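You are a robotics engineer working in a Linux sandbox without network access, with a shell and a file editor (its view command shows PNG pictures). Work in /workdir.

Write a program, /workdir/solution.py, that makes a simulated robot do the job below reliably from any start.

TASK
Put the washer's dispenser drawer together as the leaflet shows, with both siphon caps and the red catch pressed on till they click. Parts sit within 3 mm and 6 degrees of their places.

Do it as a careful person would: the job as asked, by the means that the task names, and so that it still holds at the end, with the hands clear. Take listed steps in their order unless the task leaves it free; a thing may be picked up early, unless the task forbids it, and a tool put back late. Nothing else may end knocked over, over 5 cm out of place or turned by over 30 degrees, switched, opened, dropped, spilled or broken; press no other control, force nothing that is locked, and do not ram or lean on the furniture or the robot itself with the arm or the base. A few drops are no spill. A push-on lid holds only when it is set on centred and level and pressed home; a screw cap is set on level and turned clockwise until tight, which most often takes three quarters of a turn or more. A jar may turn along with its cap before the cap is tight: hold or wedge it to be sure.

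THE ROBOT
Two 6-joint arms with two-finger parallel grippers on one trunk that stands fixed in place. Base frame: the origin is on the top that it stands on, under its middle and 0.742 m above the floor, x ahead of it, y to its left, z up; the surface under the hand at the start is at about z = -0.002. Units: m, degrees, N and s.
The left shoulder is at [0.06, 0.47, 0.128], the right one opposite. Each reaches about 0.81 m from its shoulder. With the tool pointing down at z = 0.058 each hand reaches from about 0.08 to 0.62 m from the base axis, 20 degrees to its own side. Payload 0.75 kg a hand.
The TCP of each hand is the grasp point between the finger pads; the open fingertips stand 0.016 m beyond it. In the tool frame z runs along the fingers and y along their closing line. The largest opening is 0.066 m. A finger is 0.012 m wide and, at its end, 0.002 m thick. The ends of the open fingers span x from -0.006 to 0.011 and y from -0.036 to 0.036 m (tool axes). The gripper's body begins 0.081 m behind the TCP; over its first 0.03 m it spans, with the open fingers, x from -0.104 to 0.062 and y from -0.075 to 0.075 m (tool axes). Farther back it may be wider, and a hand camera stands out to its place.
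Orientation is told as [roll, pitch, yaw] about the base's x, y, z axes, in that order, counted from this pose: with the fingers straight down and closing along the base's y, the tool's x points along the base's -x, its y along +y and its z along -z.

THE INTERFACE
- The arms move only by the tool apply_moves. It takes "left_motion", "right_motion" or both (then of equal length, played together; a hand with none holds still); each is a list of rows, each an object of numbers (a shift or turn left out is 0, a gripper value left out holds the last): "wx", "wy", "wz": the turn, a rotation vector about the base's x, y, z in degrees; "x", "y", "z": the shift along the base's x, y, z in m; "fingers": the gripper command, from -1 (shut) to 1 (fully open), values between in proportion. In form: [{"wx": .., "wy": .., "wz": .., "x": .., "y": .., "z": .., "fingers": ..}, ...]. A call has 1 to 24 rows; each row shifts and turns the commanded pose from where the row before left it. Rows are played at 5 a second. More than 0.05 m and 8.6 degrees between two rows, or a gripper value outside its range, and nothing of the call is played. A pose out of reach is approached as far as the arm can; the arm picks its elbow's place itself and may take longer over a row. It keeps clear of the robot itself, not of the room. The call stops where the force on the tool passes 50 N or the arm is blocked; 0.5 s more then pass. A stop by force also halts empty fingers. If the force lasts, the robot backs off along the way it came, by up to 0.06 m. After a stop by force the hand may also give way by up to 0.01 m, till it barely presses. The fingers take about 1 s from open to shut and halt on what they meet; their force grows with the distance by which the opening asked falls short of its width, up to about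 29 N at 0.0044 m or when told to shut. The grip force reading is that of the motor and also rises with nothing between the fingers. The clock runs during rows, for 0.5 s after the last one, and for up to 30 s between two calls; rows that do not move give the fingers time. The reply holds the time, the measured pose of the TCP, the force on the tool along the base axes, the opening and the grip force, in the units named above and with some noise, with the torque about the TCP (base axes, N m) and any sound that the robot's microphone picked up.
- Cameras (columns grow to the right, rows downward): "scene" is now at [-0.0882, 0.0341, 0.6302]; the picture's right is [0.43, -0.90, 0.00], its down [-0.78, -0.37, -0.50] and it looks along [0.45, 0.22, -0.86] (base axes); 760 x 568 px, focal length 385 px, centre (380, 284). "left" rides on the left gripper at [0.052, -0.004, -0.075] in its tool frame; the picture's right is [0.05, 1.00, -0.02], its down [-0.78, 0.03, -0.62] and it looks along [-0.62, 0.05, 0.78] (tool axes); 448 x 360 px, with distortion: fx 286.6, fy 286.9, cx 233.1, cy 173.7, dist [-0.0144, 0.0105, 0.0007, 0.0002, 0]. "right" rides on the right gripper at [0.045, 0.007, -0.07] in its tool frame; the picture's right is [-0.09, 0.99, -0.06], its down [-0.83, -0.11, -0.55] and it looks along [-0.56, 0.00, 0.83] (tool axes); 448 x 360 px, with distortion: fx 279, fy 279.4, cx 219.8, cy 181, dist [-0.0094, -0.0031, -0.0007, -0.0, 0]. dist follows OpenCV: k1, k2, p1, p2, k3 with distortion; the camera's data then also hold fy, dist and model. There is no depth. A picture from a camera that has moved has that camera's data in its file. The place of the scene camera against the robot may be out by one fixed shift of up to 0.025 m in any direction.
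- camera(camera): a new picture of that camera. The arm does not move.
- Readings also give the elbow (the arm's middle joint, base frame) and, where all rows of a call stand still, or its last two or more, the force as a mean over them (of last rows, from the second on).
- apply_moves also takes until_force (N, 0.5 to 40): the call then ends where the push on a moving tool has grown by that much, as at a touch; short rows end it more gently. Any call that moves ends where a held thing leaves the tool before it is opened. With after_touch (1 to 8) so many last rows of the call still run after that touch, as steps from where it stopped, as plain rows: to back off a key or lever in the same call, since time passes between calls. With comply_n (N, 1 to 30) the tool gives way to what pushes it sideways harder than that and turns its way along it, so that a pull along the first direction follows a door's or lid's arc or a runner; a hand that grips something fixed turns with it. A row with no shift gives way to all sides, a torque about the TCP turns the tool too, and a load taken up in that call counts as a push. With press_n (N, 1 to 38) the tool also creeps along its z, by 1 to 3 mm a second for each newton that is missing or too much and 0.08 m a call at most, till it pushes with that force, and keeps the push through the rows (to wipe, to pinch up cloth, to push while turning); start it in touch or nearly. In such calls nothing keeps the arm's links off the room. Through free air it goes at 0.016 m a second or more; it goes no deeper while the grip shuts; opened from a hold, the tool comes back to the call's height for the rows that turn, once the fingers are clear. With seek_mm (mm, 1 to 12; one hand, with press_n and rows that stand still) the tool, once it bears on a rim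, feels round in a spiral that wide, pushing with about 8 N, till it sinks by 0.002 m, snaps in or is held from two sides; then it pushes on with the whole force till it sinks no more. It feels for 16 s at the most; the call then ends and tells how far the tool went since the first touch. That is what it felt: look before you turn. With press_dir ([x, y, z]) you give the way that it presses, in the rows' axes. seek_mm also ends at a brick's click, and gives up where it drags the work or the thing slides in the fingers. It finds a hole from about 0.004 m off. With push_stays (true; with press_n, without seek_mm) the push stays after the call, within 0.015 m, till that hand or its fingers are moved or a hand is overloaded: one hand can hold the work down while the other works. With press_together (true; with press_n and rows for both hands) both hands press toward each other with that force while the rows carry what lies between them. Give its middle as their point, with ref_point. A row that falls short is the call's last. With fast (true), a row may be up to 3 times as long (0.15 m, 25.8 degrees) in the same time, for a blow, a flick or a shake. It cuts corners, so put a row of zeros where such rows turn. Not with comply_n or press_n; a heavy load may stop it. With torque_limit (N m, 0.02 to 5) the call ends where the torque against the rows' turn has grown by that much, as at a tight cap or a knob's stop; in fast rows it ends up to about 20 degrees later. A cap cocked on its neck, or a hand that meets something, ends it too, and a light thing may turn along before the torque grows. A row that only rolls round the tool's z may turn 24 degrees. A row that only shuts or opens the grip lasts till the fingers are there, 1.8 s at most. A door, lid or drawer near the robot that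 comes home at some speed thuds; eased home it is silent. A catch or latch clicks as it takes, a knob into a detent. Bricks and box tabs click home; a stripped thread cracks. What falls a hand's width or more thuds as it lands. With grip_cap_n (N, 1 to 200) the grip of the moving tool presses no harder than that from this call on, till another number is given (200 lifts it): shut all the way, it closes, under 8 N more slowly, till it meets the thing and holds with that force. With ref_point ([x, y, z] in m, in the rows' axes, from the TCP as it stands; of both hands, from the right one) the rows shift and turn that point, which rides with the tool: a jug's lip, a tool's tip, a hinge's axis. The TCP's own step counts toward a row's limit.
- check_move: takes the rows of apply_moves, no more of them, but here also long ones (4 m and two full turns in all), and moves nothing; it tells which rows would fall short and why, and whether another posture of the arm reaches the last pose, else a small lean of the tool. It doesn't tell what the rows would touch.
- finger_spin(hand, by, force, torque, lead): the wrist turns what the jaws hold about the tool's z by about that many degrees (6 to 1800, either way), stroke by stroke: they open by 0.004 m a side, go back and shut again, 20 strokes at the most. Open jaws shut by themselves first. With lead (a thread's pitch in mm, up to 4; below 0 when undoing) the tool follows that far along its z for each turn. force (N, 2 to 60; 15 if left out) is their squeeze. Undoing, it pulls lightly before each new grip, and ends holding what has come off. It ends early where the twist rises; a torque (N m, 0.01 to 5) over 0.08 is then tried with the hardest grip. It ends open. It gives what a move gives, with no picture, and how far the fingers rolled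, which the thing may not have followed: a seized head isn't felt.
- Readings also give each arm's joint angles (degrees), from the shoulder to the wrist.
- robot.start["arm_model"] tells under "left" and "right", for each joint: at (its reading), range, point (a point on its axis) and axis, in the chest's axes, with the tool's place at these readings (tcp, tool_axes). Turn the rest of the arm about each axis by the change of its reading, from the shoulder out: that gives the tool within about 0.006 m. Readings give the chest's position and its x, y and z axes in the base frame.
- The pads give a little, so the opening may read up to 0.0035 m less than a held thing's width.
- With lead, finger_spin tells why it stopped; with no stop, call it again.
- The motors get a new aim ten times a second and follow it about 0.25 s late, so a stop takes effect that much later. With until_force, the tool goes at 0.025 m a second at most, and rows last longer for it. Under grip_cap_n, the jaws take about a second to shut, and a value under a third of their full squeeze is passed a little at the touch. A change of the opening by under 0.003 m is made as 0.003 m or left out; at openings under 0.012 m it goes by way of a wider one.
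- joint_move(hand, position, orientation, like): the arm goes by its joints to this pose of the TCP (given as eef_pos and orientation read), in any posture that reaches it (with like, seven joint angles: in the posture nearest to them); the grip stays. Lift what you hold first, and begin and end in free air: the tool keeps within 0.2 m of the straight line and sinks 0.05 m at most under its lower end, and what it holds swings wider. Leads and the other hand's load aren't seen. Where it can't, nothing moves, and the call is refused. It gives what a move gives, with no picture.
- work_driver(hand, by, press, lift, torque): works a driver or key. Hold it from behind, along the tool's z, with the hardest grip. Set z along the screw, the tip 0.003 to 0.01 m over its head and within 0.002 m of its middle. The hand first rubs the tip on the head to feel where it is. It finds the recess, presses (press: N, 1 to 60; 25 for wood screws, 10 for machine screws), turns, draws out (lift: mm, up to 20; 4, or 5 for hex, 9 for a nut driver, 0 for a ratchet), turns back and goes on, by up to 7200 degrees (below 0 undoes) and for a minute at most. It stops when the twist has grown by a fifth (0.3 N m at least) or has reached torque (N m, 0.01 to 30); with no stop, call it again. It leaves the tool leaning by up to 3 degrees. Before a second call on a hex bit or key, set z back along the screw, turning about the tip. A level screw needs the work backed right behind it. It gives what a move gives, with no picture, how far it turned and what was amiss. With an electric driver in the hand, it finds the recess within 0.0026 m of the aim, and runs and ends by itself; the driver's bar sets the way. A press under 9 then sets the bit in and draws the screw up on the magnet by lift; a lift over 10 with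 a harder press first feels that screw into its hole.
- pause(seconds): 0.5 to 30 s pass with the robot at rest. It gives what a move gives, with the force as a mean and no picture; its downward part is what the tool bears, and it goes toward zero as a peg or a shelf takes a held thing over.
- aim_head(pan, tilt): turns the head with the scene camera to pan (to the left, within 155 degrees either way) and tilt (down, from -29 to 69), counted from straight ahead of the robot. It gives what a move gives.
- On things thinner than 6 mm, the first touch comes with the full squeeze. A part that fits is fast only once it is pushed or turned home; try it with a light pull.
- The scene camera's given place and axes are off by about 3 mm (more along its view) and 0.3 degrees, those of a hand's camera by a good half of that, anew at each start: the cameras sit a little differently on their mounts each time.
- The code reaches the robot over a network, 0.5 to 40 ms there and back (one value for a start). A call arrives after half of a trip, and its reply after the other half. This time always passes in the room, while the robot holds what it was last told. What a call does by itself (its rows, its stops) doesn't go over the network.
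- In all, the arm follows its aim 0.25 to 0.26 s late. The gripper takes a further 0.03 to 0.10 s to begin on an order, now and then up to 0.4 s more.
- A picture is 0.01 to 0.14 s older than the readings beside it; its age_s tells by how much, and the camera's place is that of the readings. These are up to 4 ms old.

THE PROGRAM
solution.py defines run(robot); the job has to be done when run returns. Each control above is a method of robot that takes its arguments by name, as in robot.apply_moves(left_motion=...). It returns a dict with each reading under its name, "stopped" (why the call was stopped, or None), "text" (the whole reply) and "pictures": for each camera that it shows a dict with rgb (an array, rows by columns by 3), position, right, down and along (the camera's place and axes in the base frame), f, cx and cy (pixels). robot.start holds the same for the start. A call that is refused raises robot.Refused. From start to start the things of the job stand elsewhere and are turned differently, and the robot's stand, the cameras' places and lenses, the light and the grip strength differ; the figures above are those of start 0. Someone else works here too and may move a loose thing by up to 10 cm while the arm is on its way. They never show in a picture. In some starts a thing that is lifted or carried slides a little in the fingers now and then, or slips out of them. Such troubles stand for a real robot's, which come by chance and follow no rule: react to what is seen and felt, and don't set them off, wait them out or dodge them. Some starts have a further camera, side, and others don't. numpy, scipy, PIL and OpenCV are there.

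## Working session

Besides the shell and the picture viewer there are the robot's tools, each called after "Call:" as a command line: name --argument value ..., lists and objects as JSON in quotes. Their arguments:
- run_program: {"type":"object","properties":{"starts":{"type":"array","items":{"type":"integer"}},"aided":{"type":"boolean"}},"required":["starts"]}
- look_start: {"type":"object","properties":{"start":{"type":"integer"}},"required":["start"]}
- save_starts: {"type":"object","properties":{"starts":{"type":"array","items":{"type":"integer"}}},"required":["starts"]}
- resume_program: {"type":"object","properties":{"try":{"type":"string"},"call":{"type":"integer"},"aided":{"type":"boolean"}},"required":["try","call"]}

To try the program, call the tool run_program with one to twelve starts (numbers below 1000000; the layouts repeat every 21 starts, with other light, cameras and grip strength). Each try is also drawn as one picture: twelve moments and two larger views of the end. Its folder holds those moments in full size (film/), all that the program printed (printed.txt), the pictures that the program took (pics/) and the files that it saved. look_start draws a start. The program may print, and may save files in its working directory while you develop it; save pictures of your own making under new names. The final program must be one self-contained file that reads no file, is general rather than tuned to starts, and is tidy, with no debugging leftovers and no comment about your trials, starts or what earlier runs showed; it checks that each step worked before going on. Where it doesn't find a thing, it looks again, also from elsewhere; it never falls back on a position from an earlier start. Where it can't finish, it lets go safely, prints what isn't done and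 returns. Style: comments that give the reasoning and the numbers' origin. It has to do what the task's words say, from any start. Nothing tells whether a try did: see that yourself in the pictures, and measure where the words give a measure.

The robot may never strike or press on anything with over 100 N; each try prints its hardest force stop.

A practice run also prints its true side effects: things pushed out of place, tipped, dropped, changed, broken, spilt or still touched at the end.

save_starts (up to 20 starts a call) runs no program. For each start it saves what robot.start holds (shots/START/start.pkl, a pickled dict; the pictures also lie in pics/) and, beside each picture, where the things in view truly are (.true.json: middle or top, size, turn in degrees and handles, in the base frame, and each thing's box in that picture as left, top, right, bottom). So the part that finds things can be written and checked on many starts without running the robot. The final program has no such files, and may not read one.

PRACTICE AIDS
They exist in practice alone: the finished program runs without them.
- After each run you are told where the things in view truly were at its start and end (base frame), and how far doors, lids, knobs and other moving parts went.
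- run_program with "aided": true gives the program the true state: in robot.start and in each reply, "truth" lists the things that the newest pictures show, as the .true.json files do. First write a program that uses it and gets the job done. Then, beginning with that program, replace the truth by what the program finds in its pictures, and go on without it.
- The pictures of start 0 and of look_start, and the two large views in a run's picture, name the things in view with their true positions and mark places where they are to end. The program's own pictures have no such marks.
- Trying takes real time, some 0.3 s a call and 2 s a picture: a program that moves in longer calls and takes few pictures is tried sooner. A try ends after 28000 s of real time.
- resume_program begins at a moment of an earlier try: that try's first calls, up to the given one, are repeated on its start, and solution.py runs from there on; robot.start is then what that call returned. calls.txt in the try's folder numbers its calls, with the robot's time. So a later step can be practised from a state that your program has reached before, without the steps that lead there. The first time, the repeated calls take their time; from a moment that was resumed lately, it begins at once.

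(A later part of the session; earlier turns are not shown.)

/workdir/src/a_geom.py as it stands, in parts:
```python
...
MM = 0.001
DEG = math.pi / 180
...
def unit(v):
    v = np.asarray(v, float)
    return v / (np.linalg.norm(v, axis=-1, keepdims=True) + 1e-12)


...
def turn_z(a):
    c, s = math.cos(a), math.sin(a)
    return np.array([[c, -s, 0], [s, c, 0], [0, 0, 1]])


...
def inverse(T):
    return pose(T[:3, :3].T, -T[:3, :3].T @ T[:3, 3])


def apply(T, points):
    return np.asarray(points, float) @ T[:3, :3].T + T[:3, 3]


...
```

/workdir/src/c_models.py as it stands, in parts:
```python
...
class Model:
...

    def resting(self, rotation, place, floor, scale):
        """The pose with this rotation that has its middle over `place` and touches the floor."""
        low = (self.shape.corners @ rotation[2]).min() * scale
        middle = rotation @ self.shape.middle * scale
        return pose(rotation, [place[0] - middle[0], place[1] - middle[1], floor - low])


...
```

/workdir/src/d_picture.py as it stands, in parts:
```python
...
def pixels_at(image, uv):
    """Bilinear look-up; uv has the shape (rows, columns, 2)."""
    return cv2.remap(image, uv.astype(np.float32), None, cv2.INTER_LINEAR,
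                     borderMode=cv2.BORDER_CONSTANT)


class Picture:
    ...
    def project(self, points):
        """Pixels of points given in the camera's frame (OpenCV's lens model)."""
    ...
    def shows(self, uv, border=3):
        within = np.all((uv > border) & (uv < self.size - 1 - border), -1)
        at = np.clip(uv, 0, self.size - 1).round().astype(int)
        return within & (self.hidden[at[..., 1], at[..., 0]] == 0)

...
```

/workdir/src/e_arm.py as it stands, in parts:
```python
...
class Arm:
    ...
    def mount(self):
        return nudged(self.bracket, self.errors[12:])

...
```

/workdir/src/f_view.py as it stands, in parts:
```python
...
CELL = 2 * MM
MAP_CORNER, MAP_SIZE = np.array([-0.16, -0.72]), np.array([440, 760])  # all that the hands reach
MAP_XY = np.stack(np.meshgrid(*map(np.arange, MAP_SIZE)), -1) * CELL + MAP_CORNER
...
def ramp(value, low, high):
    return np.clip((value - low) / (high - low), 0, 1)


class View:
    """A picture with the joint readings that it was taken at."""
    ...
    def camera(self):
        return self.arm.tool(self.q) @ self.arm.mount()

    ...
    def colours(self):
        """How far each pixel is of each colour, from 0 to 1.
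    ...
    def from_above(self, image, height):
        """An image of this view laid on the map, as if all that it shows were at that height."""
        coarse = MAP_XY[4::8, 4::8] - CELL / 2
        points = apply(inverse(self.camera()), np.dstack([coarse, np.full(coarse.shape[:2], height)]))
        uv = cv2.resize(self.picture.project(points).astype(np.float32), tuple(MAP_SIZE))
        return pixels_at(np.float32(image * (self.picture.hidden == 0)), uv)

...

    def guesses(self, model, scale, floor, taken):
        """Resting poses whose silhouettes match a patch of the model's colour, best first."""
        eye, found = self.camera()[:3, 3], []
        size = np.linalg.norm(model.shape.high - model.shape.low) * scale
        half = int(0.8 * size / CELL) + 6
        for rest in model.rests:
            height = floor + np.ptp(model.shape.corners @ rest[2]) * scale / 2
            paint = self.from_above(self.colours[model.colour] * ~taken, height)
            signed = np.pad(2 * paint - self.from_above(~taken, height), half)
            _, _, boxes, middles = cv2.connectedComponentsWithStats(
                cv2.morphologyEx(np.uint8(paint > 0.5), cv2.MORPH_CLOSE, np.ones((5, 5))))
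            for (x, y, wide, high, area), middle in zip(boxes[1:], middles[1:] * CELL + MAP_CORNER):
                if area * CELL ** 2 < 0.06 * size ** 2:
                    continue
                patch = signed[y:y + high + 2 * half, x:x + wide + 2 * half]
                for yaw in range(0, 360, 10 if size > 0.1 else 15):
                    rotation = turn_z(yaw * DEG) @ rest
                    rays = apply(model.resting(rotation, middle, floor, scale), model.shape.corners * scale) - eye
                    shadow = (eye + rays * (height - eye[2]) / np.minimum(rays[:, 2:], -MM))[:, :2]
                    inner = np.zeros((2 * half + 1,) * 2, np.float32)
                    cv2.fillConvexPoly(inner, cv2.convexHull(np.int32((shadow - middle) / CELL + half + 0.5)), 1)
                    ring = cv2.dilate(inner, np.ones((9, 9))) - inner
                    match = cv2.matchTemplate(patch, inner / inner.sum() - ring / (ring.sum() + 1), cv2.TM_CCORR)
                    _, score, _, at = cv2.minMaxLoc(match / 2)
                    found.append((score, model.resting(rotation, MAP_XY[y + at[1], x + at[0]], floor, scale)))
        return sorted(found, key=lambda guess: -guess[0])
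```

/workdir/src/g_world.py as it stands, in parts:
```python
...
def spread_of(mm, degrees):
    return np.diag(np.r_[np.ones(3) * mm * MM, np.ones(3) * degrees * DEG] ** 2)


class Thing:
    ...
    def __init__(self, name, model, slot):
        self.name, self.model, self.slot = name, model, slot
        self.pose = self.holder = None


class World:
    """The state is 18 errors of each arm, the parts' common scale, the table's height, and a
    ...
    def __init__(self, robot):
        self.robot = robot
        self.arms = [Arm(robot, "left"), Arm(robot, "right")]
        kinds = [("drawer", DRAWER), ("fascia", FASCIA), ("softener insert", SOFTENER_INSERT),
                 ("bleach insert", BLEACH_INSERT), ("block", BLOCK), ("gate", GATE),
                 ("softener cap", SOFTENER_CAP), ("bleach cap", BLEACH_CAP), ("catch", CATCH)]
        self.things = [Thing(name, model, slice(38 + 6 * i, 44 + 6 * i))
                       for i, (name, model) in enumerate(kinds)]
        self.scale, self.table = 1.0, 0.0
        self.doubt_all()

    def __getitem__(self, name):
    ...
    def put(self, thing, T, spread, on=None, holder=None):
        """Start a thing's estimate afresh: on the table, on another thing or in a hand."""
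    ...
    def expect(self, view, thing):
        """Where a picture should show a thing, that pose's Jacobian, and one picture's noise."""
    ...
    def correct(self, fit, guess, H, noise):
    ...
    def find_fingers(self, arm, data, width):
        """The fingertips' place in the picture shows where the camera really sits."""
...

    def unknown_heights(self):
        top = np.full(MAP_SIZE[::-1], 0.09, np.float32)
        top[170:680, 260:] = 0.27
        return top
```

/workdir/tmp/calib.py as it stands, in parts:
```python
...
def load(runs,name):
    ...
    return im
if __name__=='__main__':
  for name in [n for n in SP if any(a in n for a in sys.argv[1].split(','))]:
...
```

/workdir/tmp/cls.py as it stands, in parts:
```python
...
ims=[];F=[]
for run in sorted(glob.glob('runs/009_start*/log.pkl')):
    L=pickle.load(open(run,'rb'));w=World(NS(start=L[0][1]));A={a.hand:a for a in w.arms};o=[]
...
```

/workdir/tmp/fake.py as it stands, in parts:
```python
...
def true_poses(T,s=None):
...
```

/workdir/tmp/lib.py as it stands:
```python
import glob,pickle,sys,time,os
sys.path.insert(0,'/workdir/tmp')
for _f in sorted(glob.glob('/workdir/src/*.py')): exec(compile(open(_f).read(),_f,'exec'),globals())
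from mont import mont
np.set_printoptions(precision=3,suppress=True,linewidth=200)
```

View /workdir/tmp/a.png

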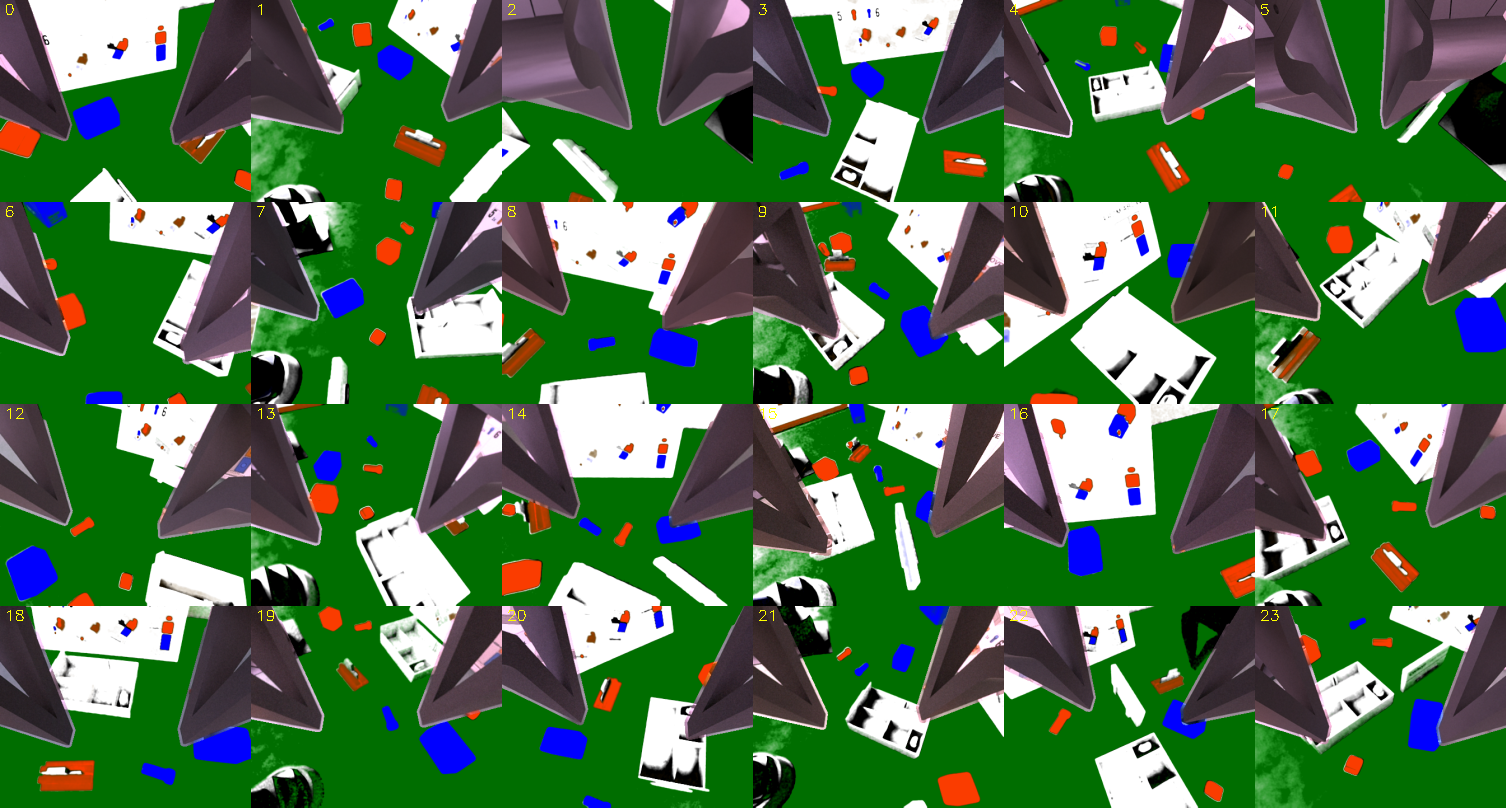

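```bash
cd /workdir && export OMP_NUM_THREADS=1 OPENBLAS_NUM_THREADS=1; python3 - <<'E'
p='/workdir/src/f_view.py';s=open(p).read()
s=s.replace('np.pad(2 * paint - self.from_above(~taken, height), half)','np.pad(paint - self.from_above(self.colours["table"], height), half)')
open(p,'w').write(s)
p='/workdir/src/g_world.py';s=open(p).read()
s=s.replace('''        self.pose = self.holder = None
''','''        self.pose = self.holder = None
        self.lead = 0.0  # how much better the pictures fit it this way round than the other
''')
s=s.replace('''        self.scale, self.table = 1.0, 0.0
''','''        self.scale, self.table = 1.0, 0.0
        self.bare = np.zeros(MAP_SIZE[::-1], bool)  # where the table's top has been seen
''')
s=s[:s.index("    def unknown_heights")]+'''    def placed(self):
        return [thing for thing in self.things if thing.pose is not None and thing.holder is None]

    def corners(self, thing):
        return apply(thing.pose, thing.model.shape.corners * self.scale)

    def in_front(self, view, thing, guess):
        """The things that may hide some of this one, with their poses in the camera's frame."""
        def cone(model, T):
            middle = apply(T, model.shape.middle * self.scale)
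            radius = 0.6 * np.linalg.norm(model.shape.high - model.shape.low)
            return unit(middle), math.asin(min(1, radius / np.linalg.norm(middle)))

        way, angle = cone(thing.model, guess)
        result = []
        for other in self.things:
            if other is not thing and other.pose is not None and other.holder in (None, view.arm):
                T = inverse(view.arm.mount() if other.holder else view.camera()) @ other.pose
                other_way, other_angle = cone(other.model, T)
                if way @ other_way > math.cos(angle + other_angle):
                    result.append((other.model, T))
        return result

    def fit(self, view, thing, looser=0, search=True):
        guess, H, noise = self.expect(view, thing)
        spread = H @ self.cov @ H.T + noise + H[:, thing.slot] @ (np.zeros((6, 6)) + looser) @ H[:, thing.slot].T
        fit = (search_fit if search else Fit)(view.picture, thing.model, self.scale, guess, spread,
                                              self.in_front(view, thing, guess))
        fit.good = fit.support > 0.5 and fit.evidence > 25 and fit.surprise < 25 \\
            and view.within(fit.outline, "table") < 0.3
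        return fit

    def track(self, view, thing):
        """Use what a picture shows of a known thing; tell whether it was where expected."""
        fit = self.fit(view, thing)
        if fit.good:
            self.correct(fit, *self.expect(view, thing))
            view.fits[thing] = fit
        return fit.good

    def find(self, thing, views):
        """Look for a thing on the table in these pictures."""
        model, best = thing.model, (1.15, None, None)
        thing.pose = None
        known = [self.corners(other) for other in self.placed()]
        for view in views:
            taken = sum(map(view.covered, known), np.zeros_like(view.picture.hidden))
            guesses = view.guesses(model, self.scale, self.table, cv2.dilate(taken, np.ones((7, 7))) > 0)
            tried = []
            for score, T in guesses:
                if score < max(0.55, best[0] - 0.95) or len(tried) == 5:
                    break
                if not any(model.alike(T, U, 0.015, 25 * DEG) for U in tried):
                    tried.append(T)
                    self.put(thing, T, spread_of((5, 5, 0.3), (0.3, 0.3, 10)))
                    fit = self.fit(view, thing, search=False)
                    if fit.good and score + fit.support > best[0]:
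                        best = (score + fit.support, view, T, fit)
        thing.pose = None
        if best[1] is not None:
            _, first, T, fit = best
            self.put(thing, T, spread_of((50, 50, 0.3), (0.3, 0.3, 30)))
            self.correct(fit, *self.expect(first, thing))
            first.fits[thing] = fit
            for view in sorted(views, key=lambda v: (v.arm is not first.arm, np.abs(v.q - first.q).sum()))[1:]:
                self.track(view, thing)
        return best[0]

    def unknown_heights(self):
        top = np.full(MAP_SIZE[::-1], 0.09, np.float32)
        top[170:680, 260:] = 0.27
        return top
'''
open(p,'w').write(s)
p='/workdir/src/f_view.py';s=open(p).read()
s=s.replace('''    def guesses(''','''    def within(self, outline, colour):
        """The share of this colour just inside an outline."""
        inside = (outline.uv - 2.5 * outline.normal)[outline.rim]
        return pixels_at(self.colours[colour], inside[None]).mean() if len(inside) else 0.0

    def guesses(''')
open(p,'w').write(s)
p='/workdir/src/c_models.py';s=open(p).read()
s=s.replace('''    def resting(''','''    def alike(self, A, B, shift, angle):
        """Whether two poses of the part differ by less than that, symmetry aside."""
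        apart = np.linalg.norm(apply(A, self.shape.middle) - apply(B, self.shape.middle))
        turned = A[:3, :3].T @ B[:3, :3]
        if len(self.twins) > 4:
            return apart < shift and turned[2, 2] > math.cos(angle)
        return apart < shift and max(np.trace(turned @ twin[:3, :3]) for twin in self.twins) > 1 + 2 * math.cos(angle)

    def resting(''')
open(p,'w').write(s)
E
cat > tmp/det.py <<'E'
from fake import *
from calib import draw
from types import SimpleNamespace as NS
def survey(run):
    L=pickle.load(open(run,'rb'));w=World(NS(start=L[0][1]));A={a.hand:a for a in w.arms}
    for i in (3,2,1,10,9,8): w.find_fingers(A[L[i][1]],L[i][3],L[i][2])
    T={t['name']:t for l in L[1:] for t in l[4]};T.update({t['name']:t for t in L[0][1]['truth']});P,s=true_poses(T)
    V=[View(A[l[1]],l[3],l[2]) for l in L[1:] if l[0]=='survey'];M={}
    for th in w.things:
        if th.name!='gate': M[th]=w.find(th,V)
    return w,V,P,s,M
if __name__=='__main__':
  for run in sorted(glob.glob('runs/009_start*/log.pkl')):
    t=time.time();w,V,P,s,M=survey(run);o=[]
    for th,m in M.items():
        if th.pose is None: o.append('%s MISSING'%th.name);continue
        e=np.linalg.norm(apply(th.pose,th.model.shape.middle)-apply(P[th.name],th.model.shape.middle))*1e3
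        ang=next((a for a in(2,4,8,16,45,120,181) if th.model.alike(th.pose,P[th.name],9,a*DEG)),180)
        o.append('%s %.2f n%d %2.0fmm %d'%(''.join(x[0] for x in th.name.split())+th.name[-1],m,sum(th in v.fits for v in V),e,ang))
    print(run[14:-8],'%.0fs'%(time.time()-t),'%.3f'%(w.scale-s),' | '.join(o))
E
python3 tmp/det.py
```

```text
0 11s -0.001 dr 1.55 n6  4mm 2 | fa 1.76 n4  2mm 2 | sit 1.88 n6  4mm 180 | bit 1.84 n6  6mm 180 | bk 1.66 n6  3mm 2 | scp 1.77 n3  6mm 2 | bcp 1.69 n3  6mm 2 | ch 1.71 n3  3mm 180
1 10s -0.005 dr 1.48 n7  3mm 2 | fascia MISSING | sit 1.75 n6  4mm 180 | bit 1.85 n4  4mm 180 | bk 1.69 n6  2mm 2 | scp 1.66 n4  3mm 2 | bcp 1.75 n6  4mm 2 | ch 1.82 n6  5mm 180
10 9s -0.007 dr 1.45 n7  6mm 2 | fa 1.46 n4  4mm 2 | sit 1.84 n5  6mm 180 | bit 1.84 n6  9mm 120 | bk 1.57 n4  4mm 2 | scp 1.77 n2  6mm 2 | bcp 1.72 n4  7mm 2 | ch 1.81 n5  4mm 180
13 11s 0.003 dr 1.51 n6  2mm 2 | fa 1.42 n7  6mm 180 | sit 1.86 n6  4mm 180 | bit 1.84 n4  4mm 180 | bk 1.62 n5  3mm 2 | scp 1.74 n6  3mm 2 | bcp 1.79 n3  3mm 2 | ch 1.58 n4  3mm 180
17 8s -0.003 dr 1.41 n7  6mm 2 | fa 1.54 n2  2mm 2 | sit 1.82 n5  6mm 180 | bit 1.87 n6  7mm 180 | bk 1.45 n3  5mm 2 | scp 1.74 n3  6mm 2 | bcp 1.77 n1  5mm 2 | ch 1.72 n2  2mm 180
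19 10s -0.000 dr 1.44 n7  2mm 2 | fa 1.44 n6  5mm 180 | sit 1.83 n6  3mm 180 | bit 1.82 n5  2mm 180 | bk 1.39 n5  3mm 2 | scp 1.70 n5  4mm 2 | bcp 1.81 n5  3mm 2 | ch 1.81 n5  3mm 2
2 13s 0.001 dr 1.48 n6  4mm 2 | fa 1.76 n5  3mm 2 | sit 1.84 n7  4mm 180 | bit 1.73 n6  5mm 180 | bk 1.58 n5  5mm 2 | scp 1.78 n6  5mm 2 | bcp 1.74 n6  4mm 2 | ch 1.75 n5  5mm 2
3 11s -0.008 drawer MISSING | fa 1.65 n3  9mm 2 | sit 1.82 n5 16mm 180 | bit 1.79 n4 14mm 180 | bk 1.57 n5 10mm 2 | scp 1.74 n1 13mm 2 | bcp 1.78 n4 13mm 2 | ch 1.78 n4 14mm 2
5 10s -0.006 drawer MISSING | fa 1.75 n2  2mm 2 | sit 1.74 n6  4mm 180 | bit 1.76 n4  8mm 2 | bk 1.62 n5  5mm 2 | scp 1.75 n5  3mm 2 | bcp 1.74 n4  8mm 2 | ch 1.74 n4  3mm 180
6 11s 0.001 dr 1.56 n9  1mm 2 | fa 1.56 n5  3mm 2 | sit 1.87 n6  3mm 180 | bit 1.86 n6  4mm 180 | bk 1.54 n4  3mm 2 | scp 1.69 n6  1mm 2 | bcp 1.72 n2  2mm 2 | ch 1.83 n2  4mm 2
7 10s 0.000 dr 1.62 n8  4mm 2 | fa 1.72 n5  4mm 2 | sit 1.89 n6  4mm 180 | bit 1.84 n4  5mm 180 | bk 1.40 n6  3mm 2 | scp 1.77 n2  6mm 2 | bcp 1.77 n4  5mm 2 | ch 1.81 n3  3mm 180
```

```bash
cd /workdir && export OMP_NUM_THREADS=1 OPENBLAS_NUM_THREADS=1; python3 - <<'E'
p='/workdir/src/f_view.py';s=open(p).read()
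s=s[:s.index("    def guesses(")]+'''    def guesses(self, model, rest, scale, floor, taken):
        """Up to six distinct (score, pose) of a part resting that way, best first.

        A silhouette scores 1 if it is filled with the part's colour and ringed by the table's.
        """
        eye, corners = self.camera()[:3, 3], model.shape.corners * scale
        size = np.linalg.norm(np.ptp(corners, axis=0))
        height, half = floor + np.ptp(corners @ rest[2]) / 2, int(0.8 * size / CELL) + 6
        paint = self.from_above(self.colours[model.colour] * ~taken, height)
        signed = np.pad(paint - self.from_above(self.colours["table"], height), half)
        patches = cv2.morphologyEx(np.uint8(paint > 0.5), cv2.MORPH_CLOSE, np.ones((5, 5)))
        _, _, boxes, middles = cv2.connectedComponentsWithStats(patches)
        found, distinct = [], []
        for (x, y, wide, high, area), middle in zip(boxes[1:], middles[1:] * CELL + MAP_CORNER):
            if area * CELL ** 2 < 0.06 * size ** 2:
                continue
            for yaw in range(0, 360, 10 if size > 0.1 else 15):
                rotation = turn_z(yaw * DEG) @ rest
                rays = apply(model.resting(rotation, middle, floor, scale), corners) - eye
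                shadow = eye + rays * (height - eye[2]) / np.minimum(rays[:, 2:], -MM)
                inner = np.zeros((2 * half + 1,) * 2, np.float32)
                cells = np.int32((shadow[:, :2] - middle) / CELL + half + 0.5)
                cv2.fillConvexPoly(inner, cv2.convexHull(cells), 1)
                ring = cv2.dilate(inner, np.ones((9, 9))) - inner
                match = cv2.matchTemplate(signed[y:y + high + 2 * half, x:x + wide + 2 * half],
                                          inner / (inner.sum() + 1) - ring / (ring.sum() + 1), cv2.TM_CCORR)
                _, score, _, at = cv2.minMaxLoc(match / 2)
                found.append((score, model.resting(rotation, MAP_XY[y + at[1], x + at[0]], floor, scale)))
        for score, T in sorted(found, key=lambda guess: -guess[0]):
            if score > 0.3 and len(distinct) < 6 \\
                    and not any(model.alike(T, U, 0.015, 25 * DEG) for _, U in distinct):
                distinct.append((score, T))
        return distinct
'''
open(p,'w').write(s)
p='/workdir/src/g_world.py';s=open(p).read()
a=s.index("    def find(self");b=s.index("    def unknown_heights")
s=s[:a]+'''    def find(self, thing, views):
        """Look for a thing on the table in these pictures."""
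        model, best = thing.model, (1.3, None, None, None)
        thing.pose, thing.lead = None, 0.0
        known = [self.corners(other) for other in self.placed()]
        for rank, rest in enumerate(model.rests):
            # A hollow part's plain sides fit its outline as well as its open top does, so the
            # way that it stands best gets a head start.
            handicap = 0.2 * bool(rank)
            for view in views if best[0] < 1.85 - handicap else ():
                taken = sum(map(view.covered, known), np.zeros_like(view.picture.hidden))
                taken = cv2.dilate(taken, np.ones((7, 7))) > 0
                for score, T in view.guesses(model, rest, self.scale, self.table, taken):
                    if score + 1.05 - handicap > best[0]:
                        self.put(thing, T, spread_of((6, 6, 0.3), (0.3, 0.3, 10)))
                        fit = self.fit(view, thing, search=False)
                        merit = score + fit.support + 0.1 * math.log2(0.01 + fit.evidence / 100) - handicap
                        if fit.good and merit > best[0]:
                            best = (merit, view, T, fit)
        merit, first, T, fit = best
        thing.pose = None
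        if first is not None:
            self.put(thing, T, spread_of((50, 50, 0.3), (0.3, 0.3, 30)))
            self.correct(fit, *self.expect(first, thing))
            for view in sorted(views, key=lambda v: (v.arm is not first.arm, np.abs(v.q - first.q).sum())):
                self.track(view, thing)
        return merit

    def mouth(self, view, T):
        """Above zero if the catch, at T in the camera's frame, shows a dark slot in its foot."""
        facing = T[:3, 2] @ unit(T[:3, 3])
        slot = np.array([(x, y, 0) for x in (-4, 0, 4) for y in (-1.5, 1.5)])
        wall = np.array([(x, y, 0) for x in (-4, 0, 4) for y in (-6.7, 6.7)] + [(-11.5, 0, 0), (11.5, 0, 0)])
        uv = [view.picture.project(apply(T, points * MM * self.scale)) for points in (slot, wall)]
        if facing < 0.25 or not view.picture.shows(np.vstack(uv)).all():
            return 0.0
        red = [np.median(pixels_at(np.float32(view.picture.rgb[..., 0]), at[None])) + 5 for at in uv]
        pixels = 8 * MM * facing * view.picture.focal[0] / T[2, 3]
        DBG.append((pixels, math.log(red[1] / red[0]), view.camera() @ T))
        return ramp(pixels, 2.5, 8) * np.clip(math.log(red[1] / red[0]) / 0.15 - 1, -1, 1)

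'''+s[b:]
open(p,'w').write(s)
E
cat >> tmp/det.py <<'E'
    import lib
    for n in('catch','fascia','softener cap','drawer'):
        th=w[n];o=[];lib.DBG=[]
        if th.pose is None: continue
        for v in V:
            if th not in v.fits: continue
            T=th.pose;m=th.model;R=m.resting(turn_z(np.pi)@T[:3,:3],apply(T,m.shape.middle*w.scale),w.table,w.scale)
            if n=='catch':
                G=v.fits[th].pose;w.mouth(v,G);w.mouth(v,G@inverse(T)@R)
            else:
                a=w.fit(v,th,spread_of((3,3,0),(0,0,2)));th.pose=R;b=w.fit(v,th,spread_of((3,3,0),(0,0,2)));th.pose=T
                o.append('%.2f/%d'%((a.support-b.support)*(1 if m.alike(T,P[n],1,1) else -1),a.evidence))
        o+=['%s %.1f %.2f,'%('O' if d[2][:3,2]@P[n][:3,2]>0 else 'c',d[0],d[1]) for d in lib.DBG]
        print('    ',n,*o)
E
python3 tmp/det.py
```

```text
0 7s 0.000 dr 1.87 n6  3mm 2 | fa 1.93 n4  2mm 2 | sit 1.99 n6  4mm 2 | bit 1.89 n6  5mm 2 | bk 1.83 n6  2mm 2 | scp 1.79 n3  5mm 2 | bcp 1.67 n3  5mm 2 | ch 1.67 n3  2mm 2
     catch
     fascia 0.29/333 0.38/324 0.45/185 0.30/200
     softener cap 0.34/114 0.41/89 0.18/48
     drawer 0.11/639 0.07/342 0.39/840 0.33/931 0.13/105 0.21/277
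1 7s -0.005 dr 1.82 n7  3mm 2 | fascia MISSING | sit 1.72 n6  3mm 2 | bit 1.89 n4  3mm 2 | bk 1.84 n6  2mm 2 | scp 1.69 n4  3mm 2 | bcp 1.75 n6  4mm 2 | ch 1.78 n6  5mm 180
     catch O 1.9 0.01, O 2.4 -0.24, O 2.3 -0.12, O 3.5 -0.02, O 3.4 -0.01,
     softener cap 0.28/97 0.38/118 0.29/81 0.41/70
     drawer 0.29/763 0.30/1067 0.36/821 0.32/341 0.22/379 0.26/731 0.25/336
10 7s -0.005 dr 1.76 n7  4mm 2 | fa 1.55 n4  2mm 2 | sit 1.99 n5  2mm 2 | bit 1.92 n6  4mm 2 | bk 1.73 n4  2mm 2 | scp 1.78 n2  4mm 2 | bcp 1.68 n4  6mm 2 | ch 1.78 n5  2mm 180
     catch O 1.9 -0.11, c 3.2 -0.04,
     fascia 0.18/60 0.14/47 0.35/161 0.26/190
     softener cap 0.35/108 0.41/131
     drawer 0.26/365 0.33/645 0.43/732 0.25/281 0.36/837 0.42/872 0.30/440
13 10s 0.002 dr 1.83 n6  2mm 2 | fa 1.47 n7  6mm 180 | sit 1.91 n6  2mm 2 | bit 1.90 n4  2mm 2 | bk 1.76 n5  3mm 2 | scp 1.77 n6  3mm 2 | bcp 1.80 n3  2mm 2 | ch 1.55 n4  2mm 180
     catch O 2.7 0.26,
     fascia 0.15/93 -0.01/109 -0.01/180 -0.06/81 -0.03/234 0.05/141 -0.02/143
     softener cap 0.41/123 0.35/123 0.33/99 0.44/88 0.05/38 0.31/87
     drawer 0.29/448 0.32/966 0.29/414 0.47/475 0.44/685 0.36/70
17 5s -0.003 dr 1.74 n7  6mm 2 | fa 1.70 n2  3mm 2 | sit 2.04 n5  5mm 2 | bit 1.98 n6  6mm 2 | bk 1.63 n3  5mm 2 | scp 1.77 n3  6mm 2 | bcp 1.83 n1  5mm 2 | ch 1.70 n2  2mm 2
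     catch c 2.2 -0.08,
     fascia 0.19/313 0.15/83
     softener cap 0.40/142 0.38/114 0.41/126
     drawer -0.00/86 0.29/766 0.33/1381 0.38/1230 0.39/775 0.31/334 0.34/1009
19 9s 0.001 dr 1.72 n7  1mm 2 | fa 1.53 n6  4mm 180 | sit 2.04 n6  3mm 2 | bit 1.85 n5  2mm 2 | bk 1.53 n5  2mm 2 | scp 1.70 n5  3mm 2 | bcp 1.81 n5  2mm 2 | ch 1.78 n5  2mm 2
     catch O 3.4 0.48, O 3.0 0.27, O 3.0 0.87,
     fascia 0.13/77 -0.01/121 -0.02/171 -0.01/193 -0.02/40 0.07/28
     softener cap 0.36/105 0.31/89 0.34/77 0.26/76 0.28/59
     drawer 0.44/639 0.29/421 0.04/154 0.21/292 0.36/834 0.29/839 0.28/705
2 8s 0.001 dr 1.76 n7  4mm 2 | fa 1.93 n5  3mm 2 | sit 2.01 n7  4mm 2 | bit 1.73 n6  5mm 2 | bk 1.71 n5  5mm 2 | scp 1.77 n6  5mm 2 | bcp 1.76 n6  4mm 2 | ch 1.71 n5  5mm 2
     catch O 2.2 0.08, O 3.7 0.88, O 1.7 0.17, O 3.1 0.71,
     fascia 0.07/229 0.20/129 0.43/257 0.16/341 0.08/199
     softener cap 0.32/104 0.32/98 0.27/80 0.32/90 0.43/73 0.41/78
     drawer 0.35/426 0.26/553 0.30/690 0.27/522 0.34/338 0.50/666 0.30/154
3 7s -0.007 dr 1.35 n1 16mm 180 | fa 1.83 n3  8mm 2 | sit 1.91 n5 16mm 2 | bit 1.88 n4 15mm 2 | bk 1.81 n5 10mm 2 | scp 1.79 n1 13mm 2 | bcp 1.77 n4 13mm 2 | ch 1.73 n4 14mm 180
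     catch O 3.5 0.23, O 2.5 0.06,
     fascia 0.34/274 0.06/388 0.22/247
     softener cap 0.32/127
     drawer 0.33/580
5 6s -0.008 dr 1.69 n7  5mm 2 | fa 1.74 n2  2mm 2 | sit 1.82 n6  1mm 2 | bit 1.99 n4  8mm 2 | bk 1.81 n6  5mm 2 | scp 1.82 n5  2mm 2 | bcp 1.77 n4  7mm 2 | ch 1.68 n4  3mm 180
     catch O 1.7 0.14, c 2.0 0.09,
     fascia -0.01/83 0.17/217
     softener cap 0.32/150 0.37/109 0.43/81 0.42/106 0.53/39
     drawer 0.47/313 0.30/1074 0.38/945 0.32/623 0.03/187 0.28/285 0.25/502
6 6s 0.001 dr 1.93 n9  1mm 2 | fa 1.70 n5  3mm 2 | sit 1.95 n6  2mm 2 | bit 1.90 n6  3mm 2 | bk 1.64 n4  3mm 2 | scp 1.68 n6  1mm 2 | bcp 1.75 n2  1mm 2 | ch 1.77 n2  4mm 2
     catch c 1.6 -0.09, c 3.7 -0.11,
     fascia 0.19/220 0.04/116 0.39/207 0.09/46 0.35/252
     softener cap 0.36/38 0.39/47 0.34/65 0.45/82 0.41/86 0.37/65
     drawer 0.03/47 0.14/351 0.47/1258 0.40/1139 0.37/328 0.92/72 0.31/885 0.27/848 0.37/595
7 6s 0.000 dr 1.95 n8  4mm 2 | fa 1.86 n5  4mm 2 | sit 1.97 n6  3mm 2 | bit 1.96 n4  4mm 2 | bk 1.53 n6  3mm 2 | scp 1.76 n2  6mm 2 | bcp 1.76 n4  4mm 2 | ch 1.80 n3  3mm 180
     catch O 2.0 -0.24,
     fascia -0.02/242 0.08/276 0.08/154 0.16/110 0.17/240
     softener cap 0.40/93 0.31/60
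     drawer 0.29/241 0.35/818 0.34/884 0.28/860 0.40/976 0.21/410 0.29/788 0.07/117
```

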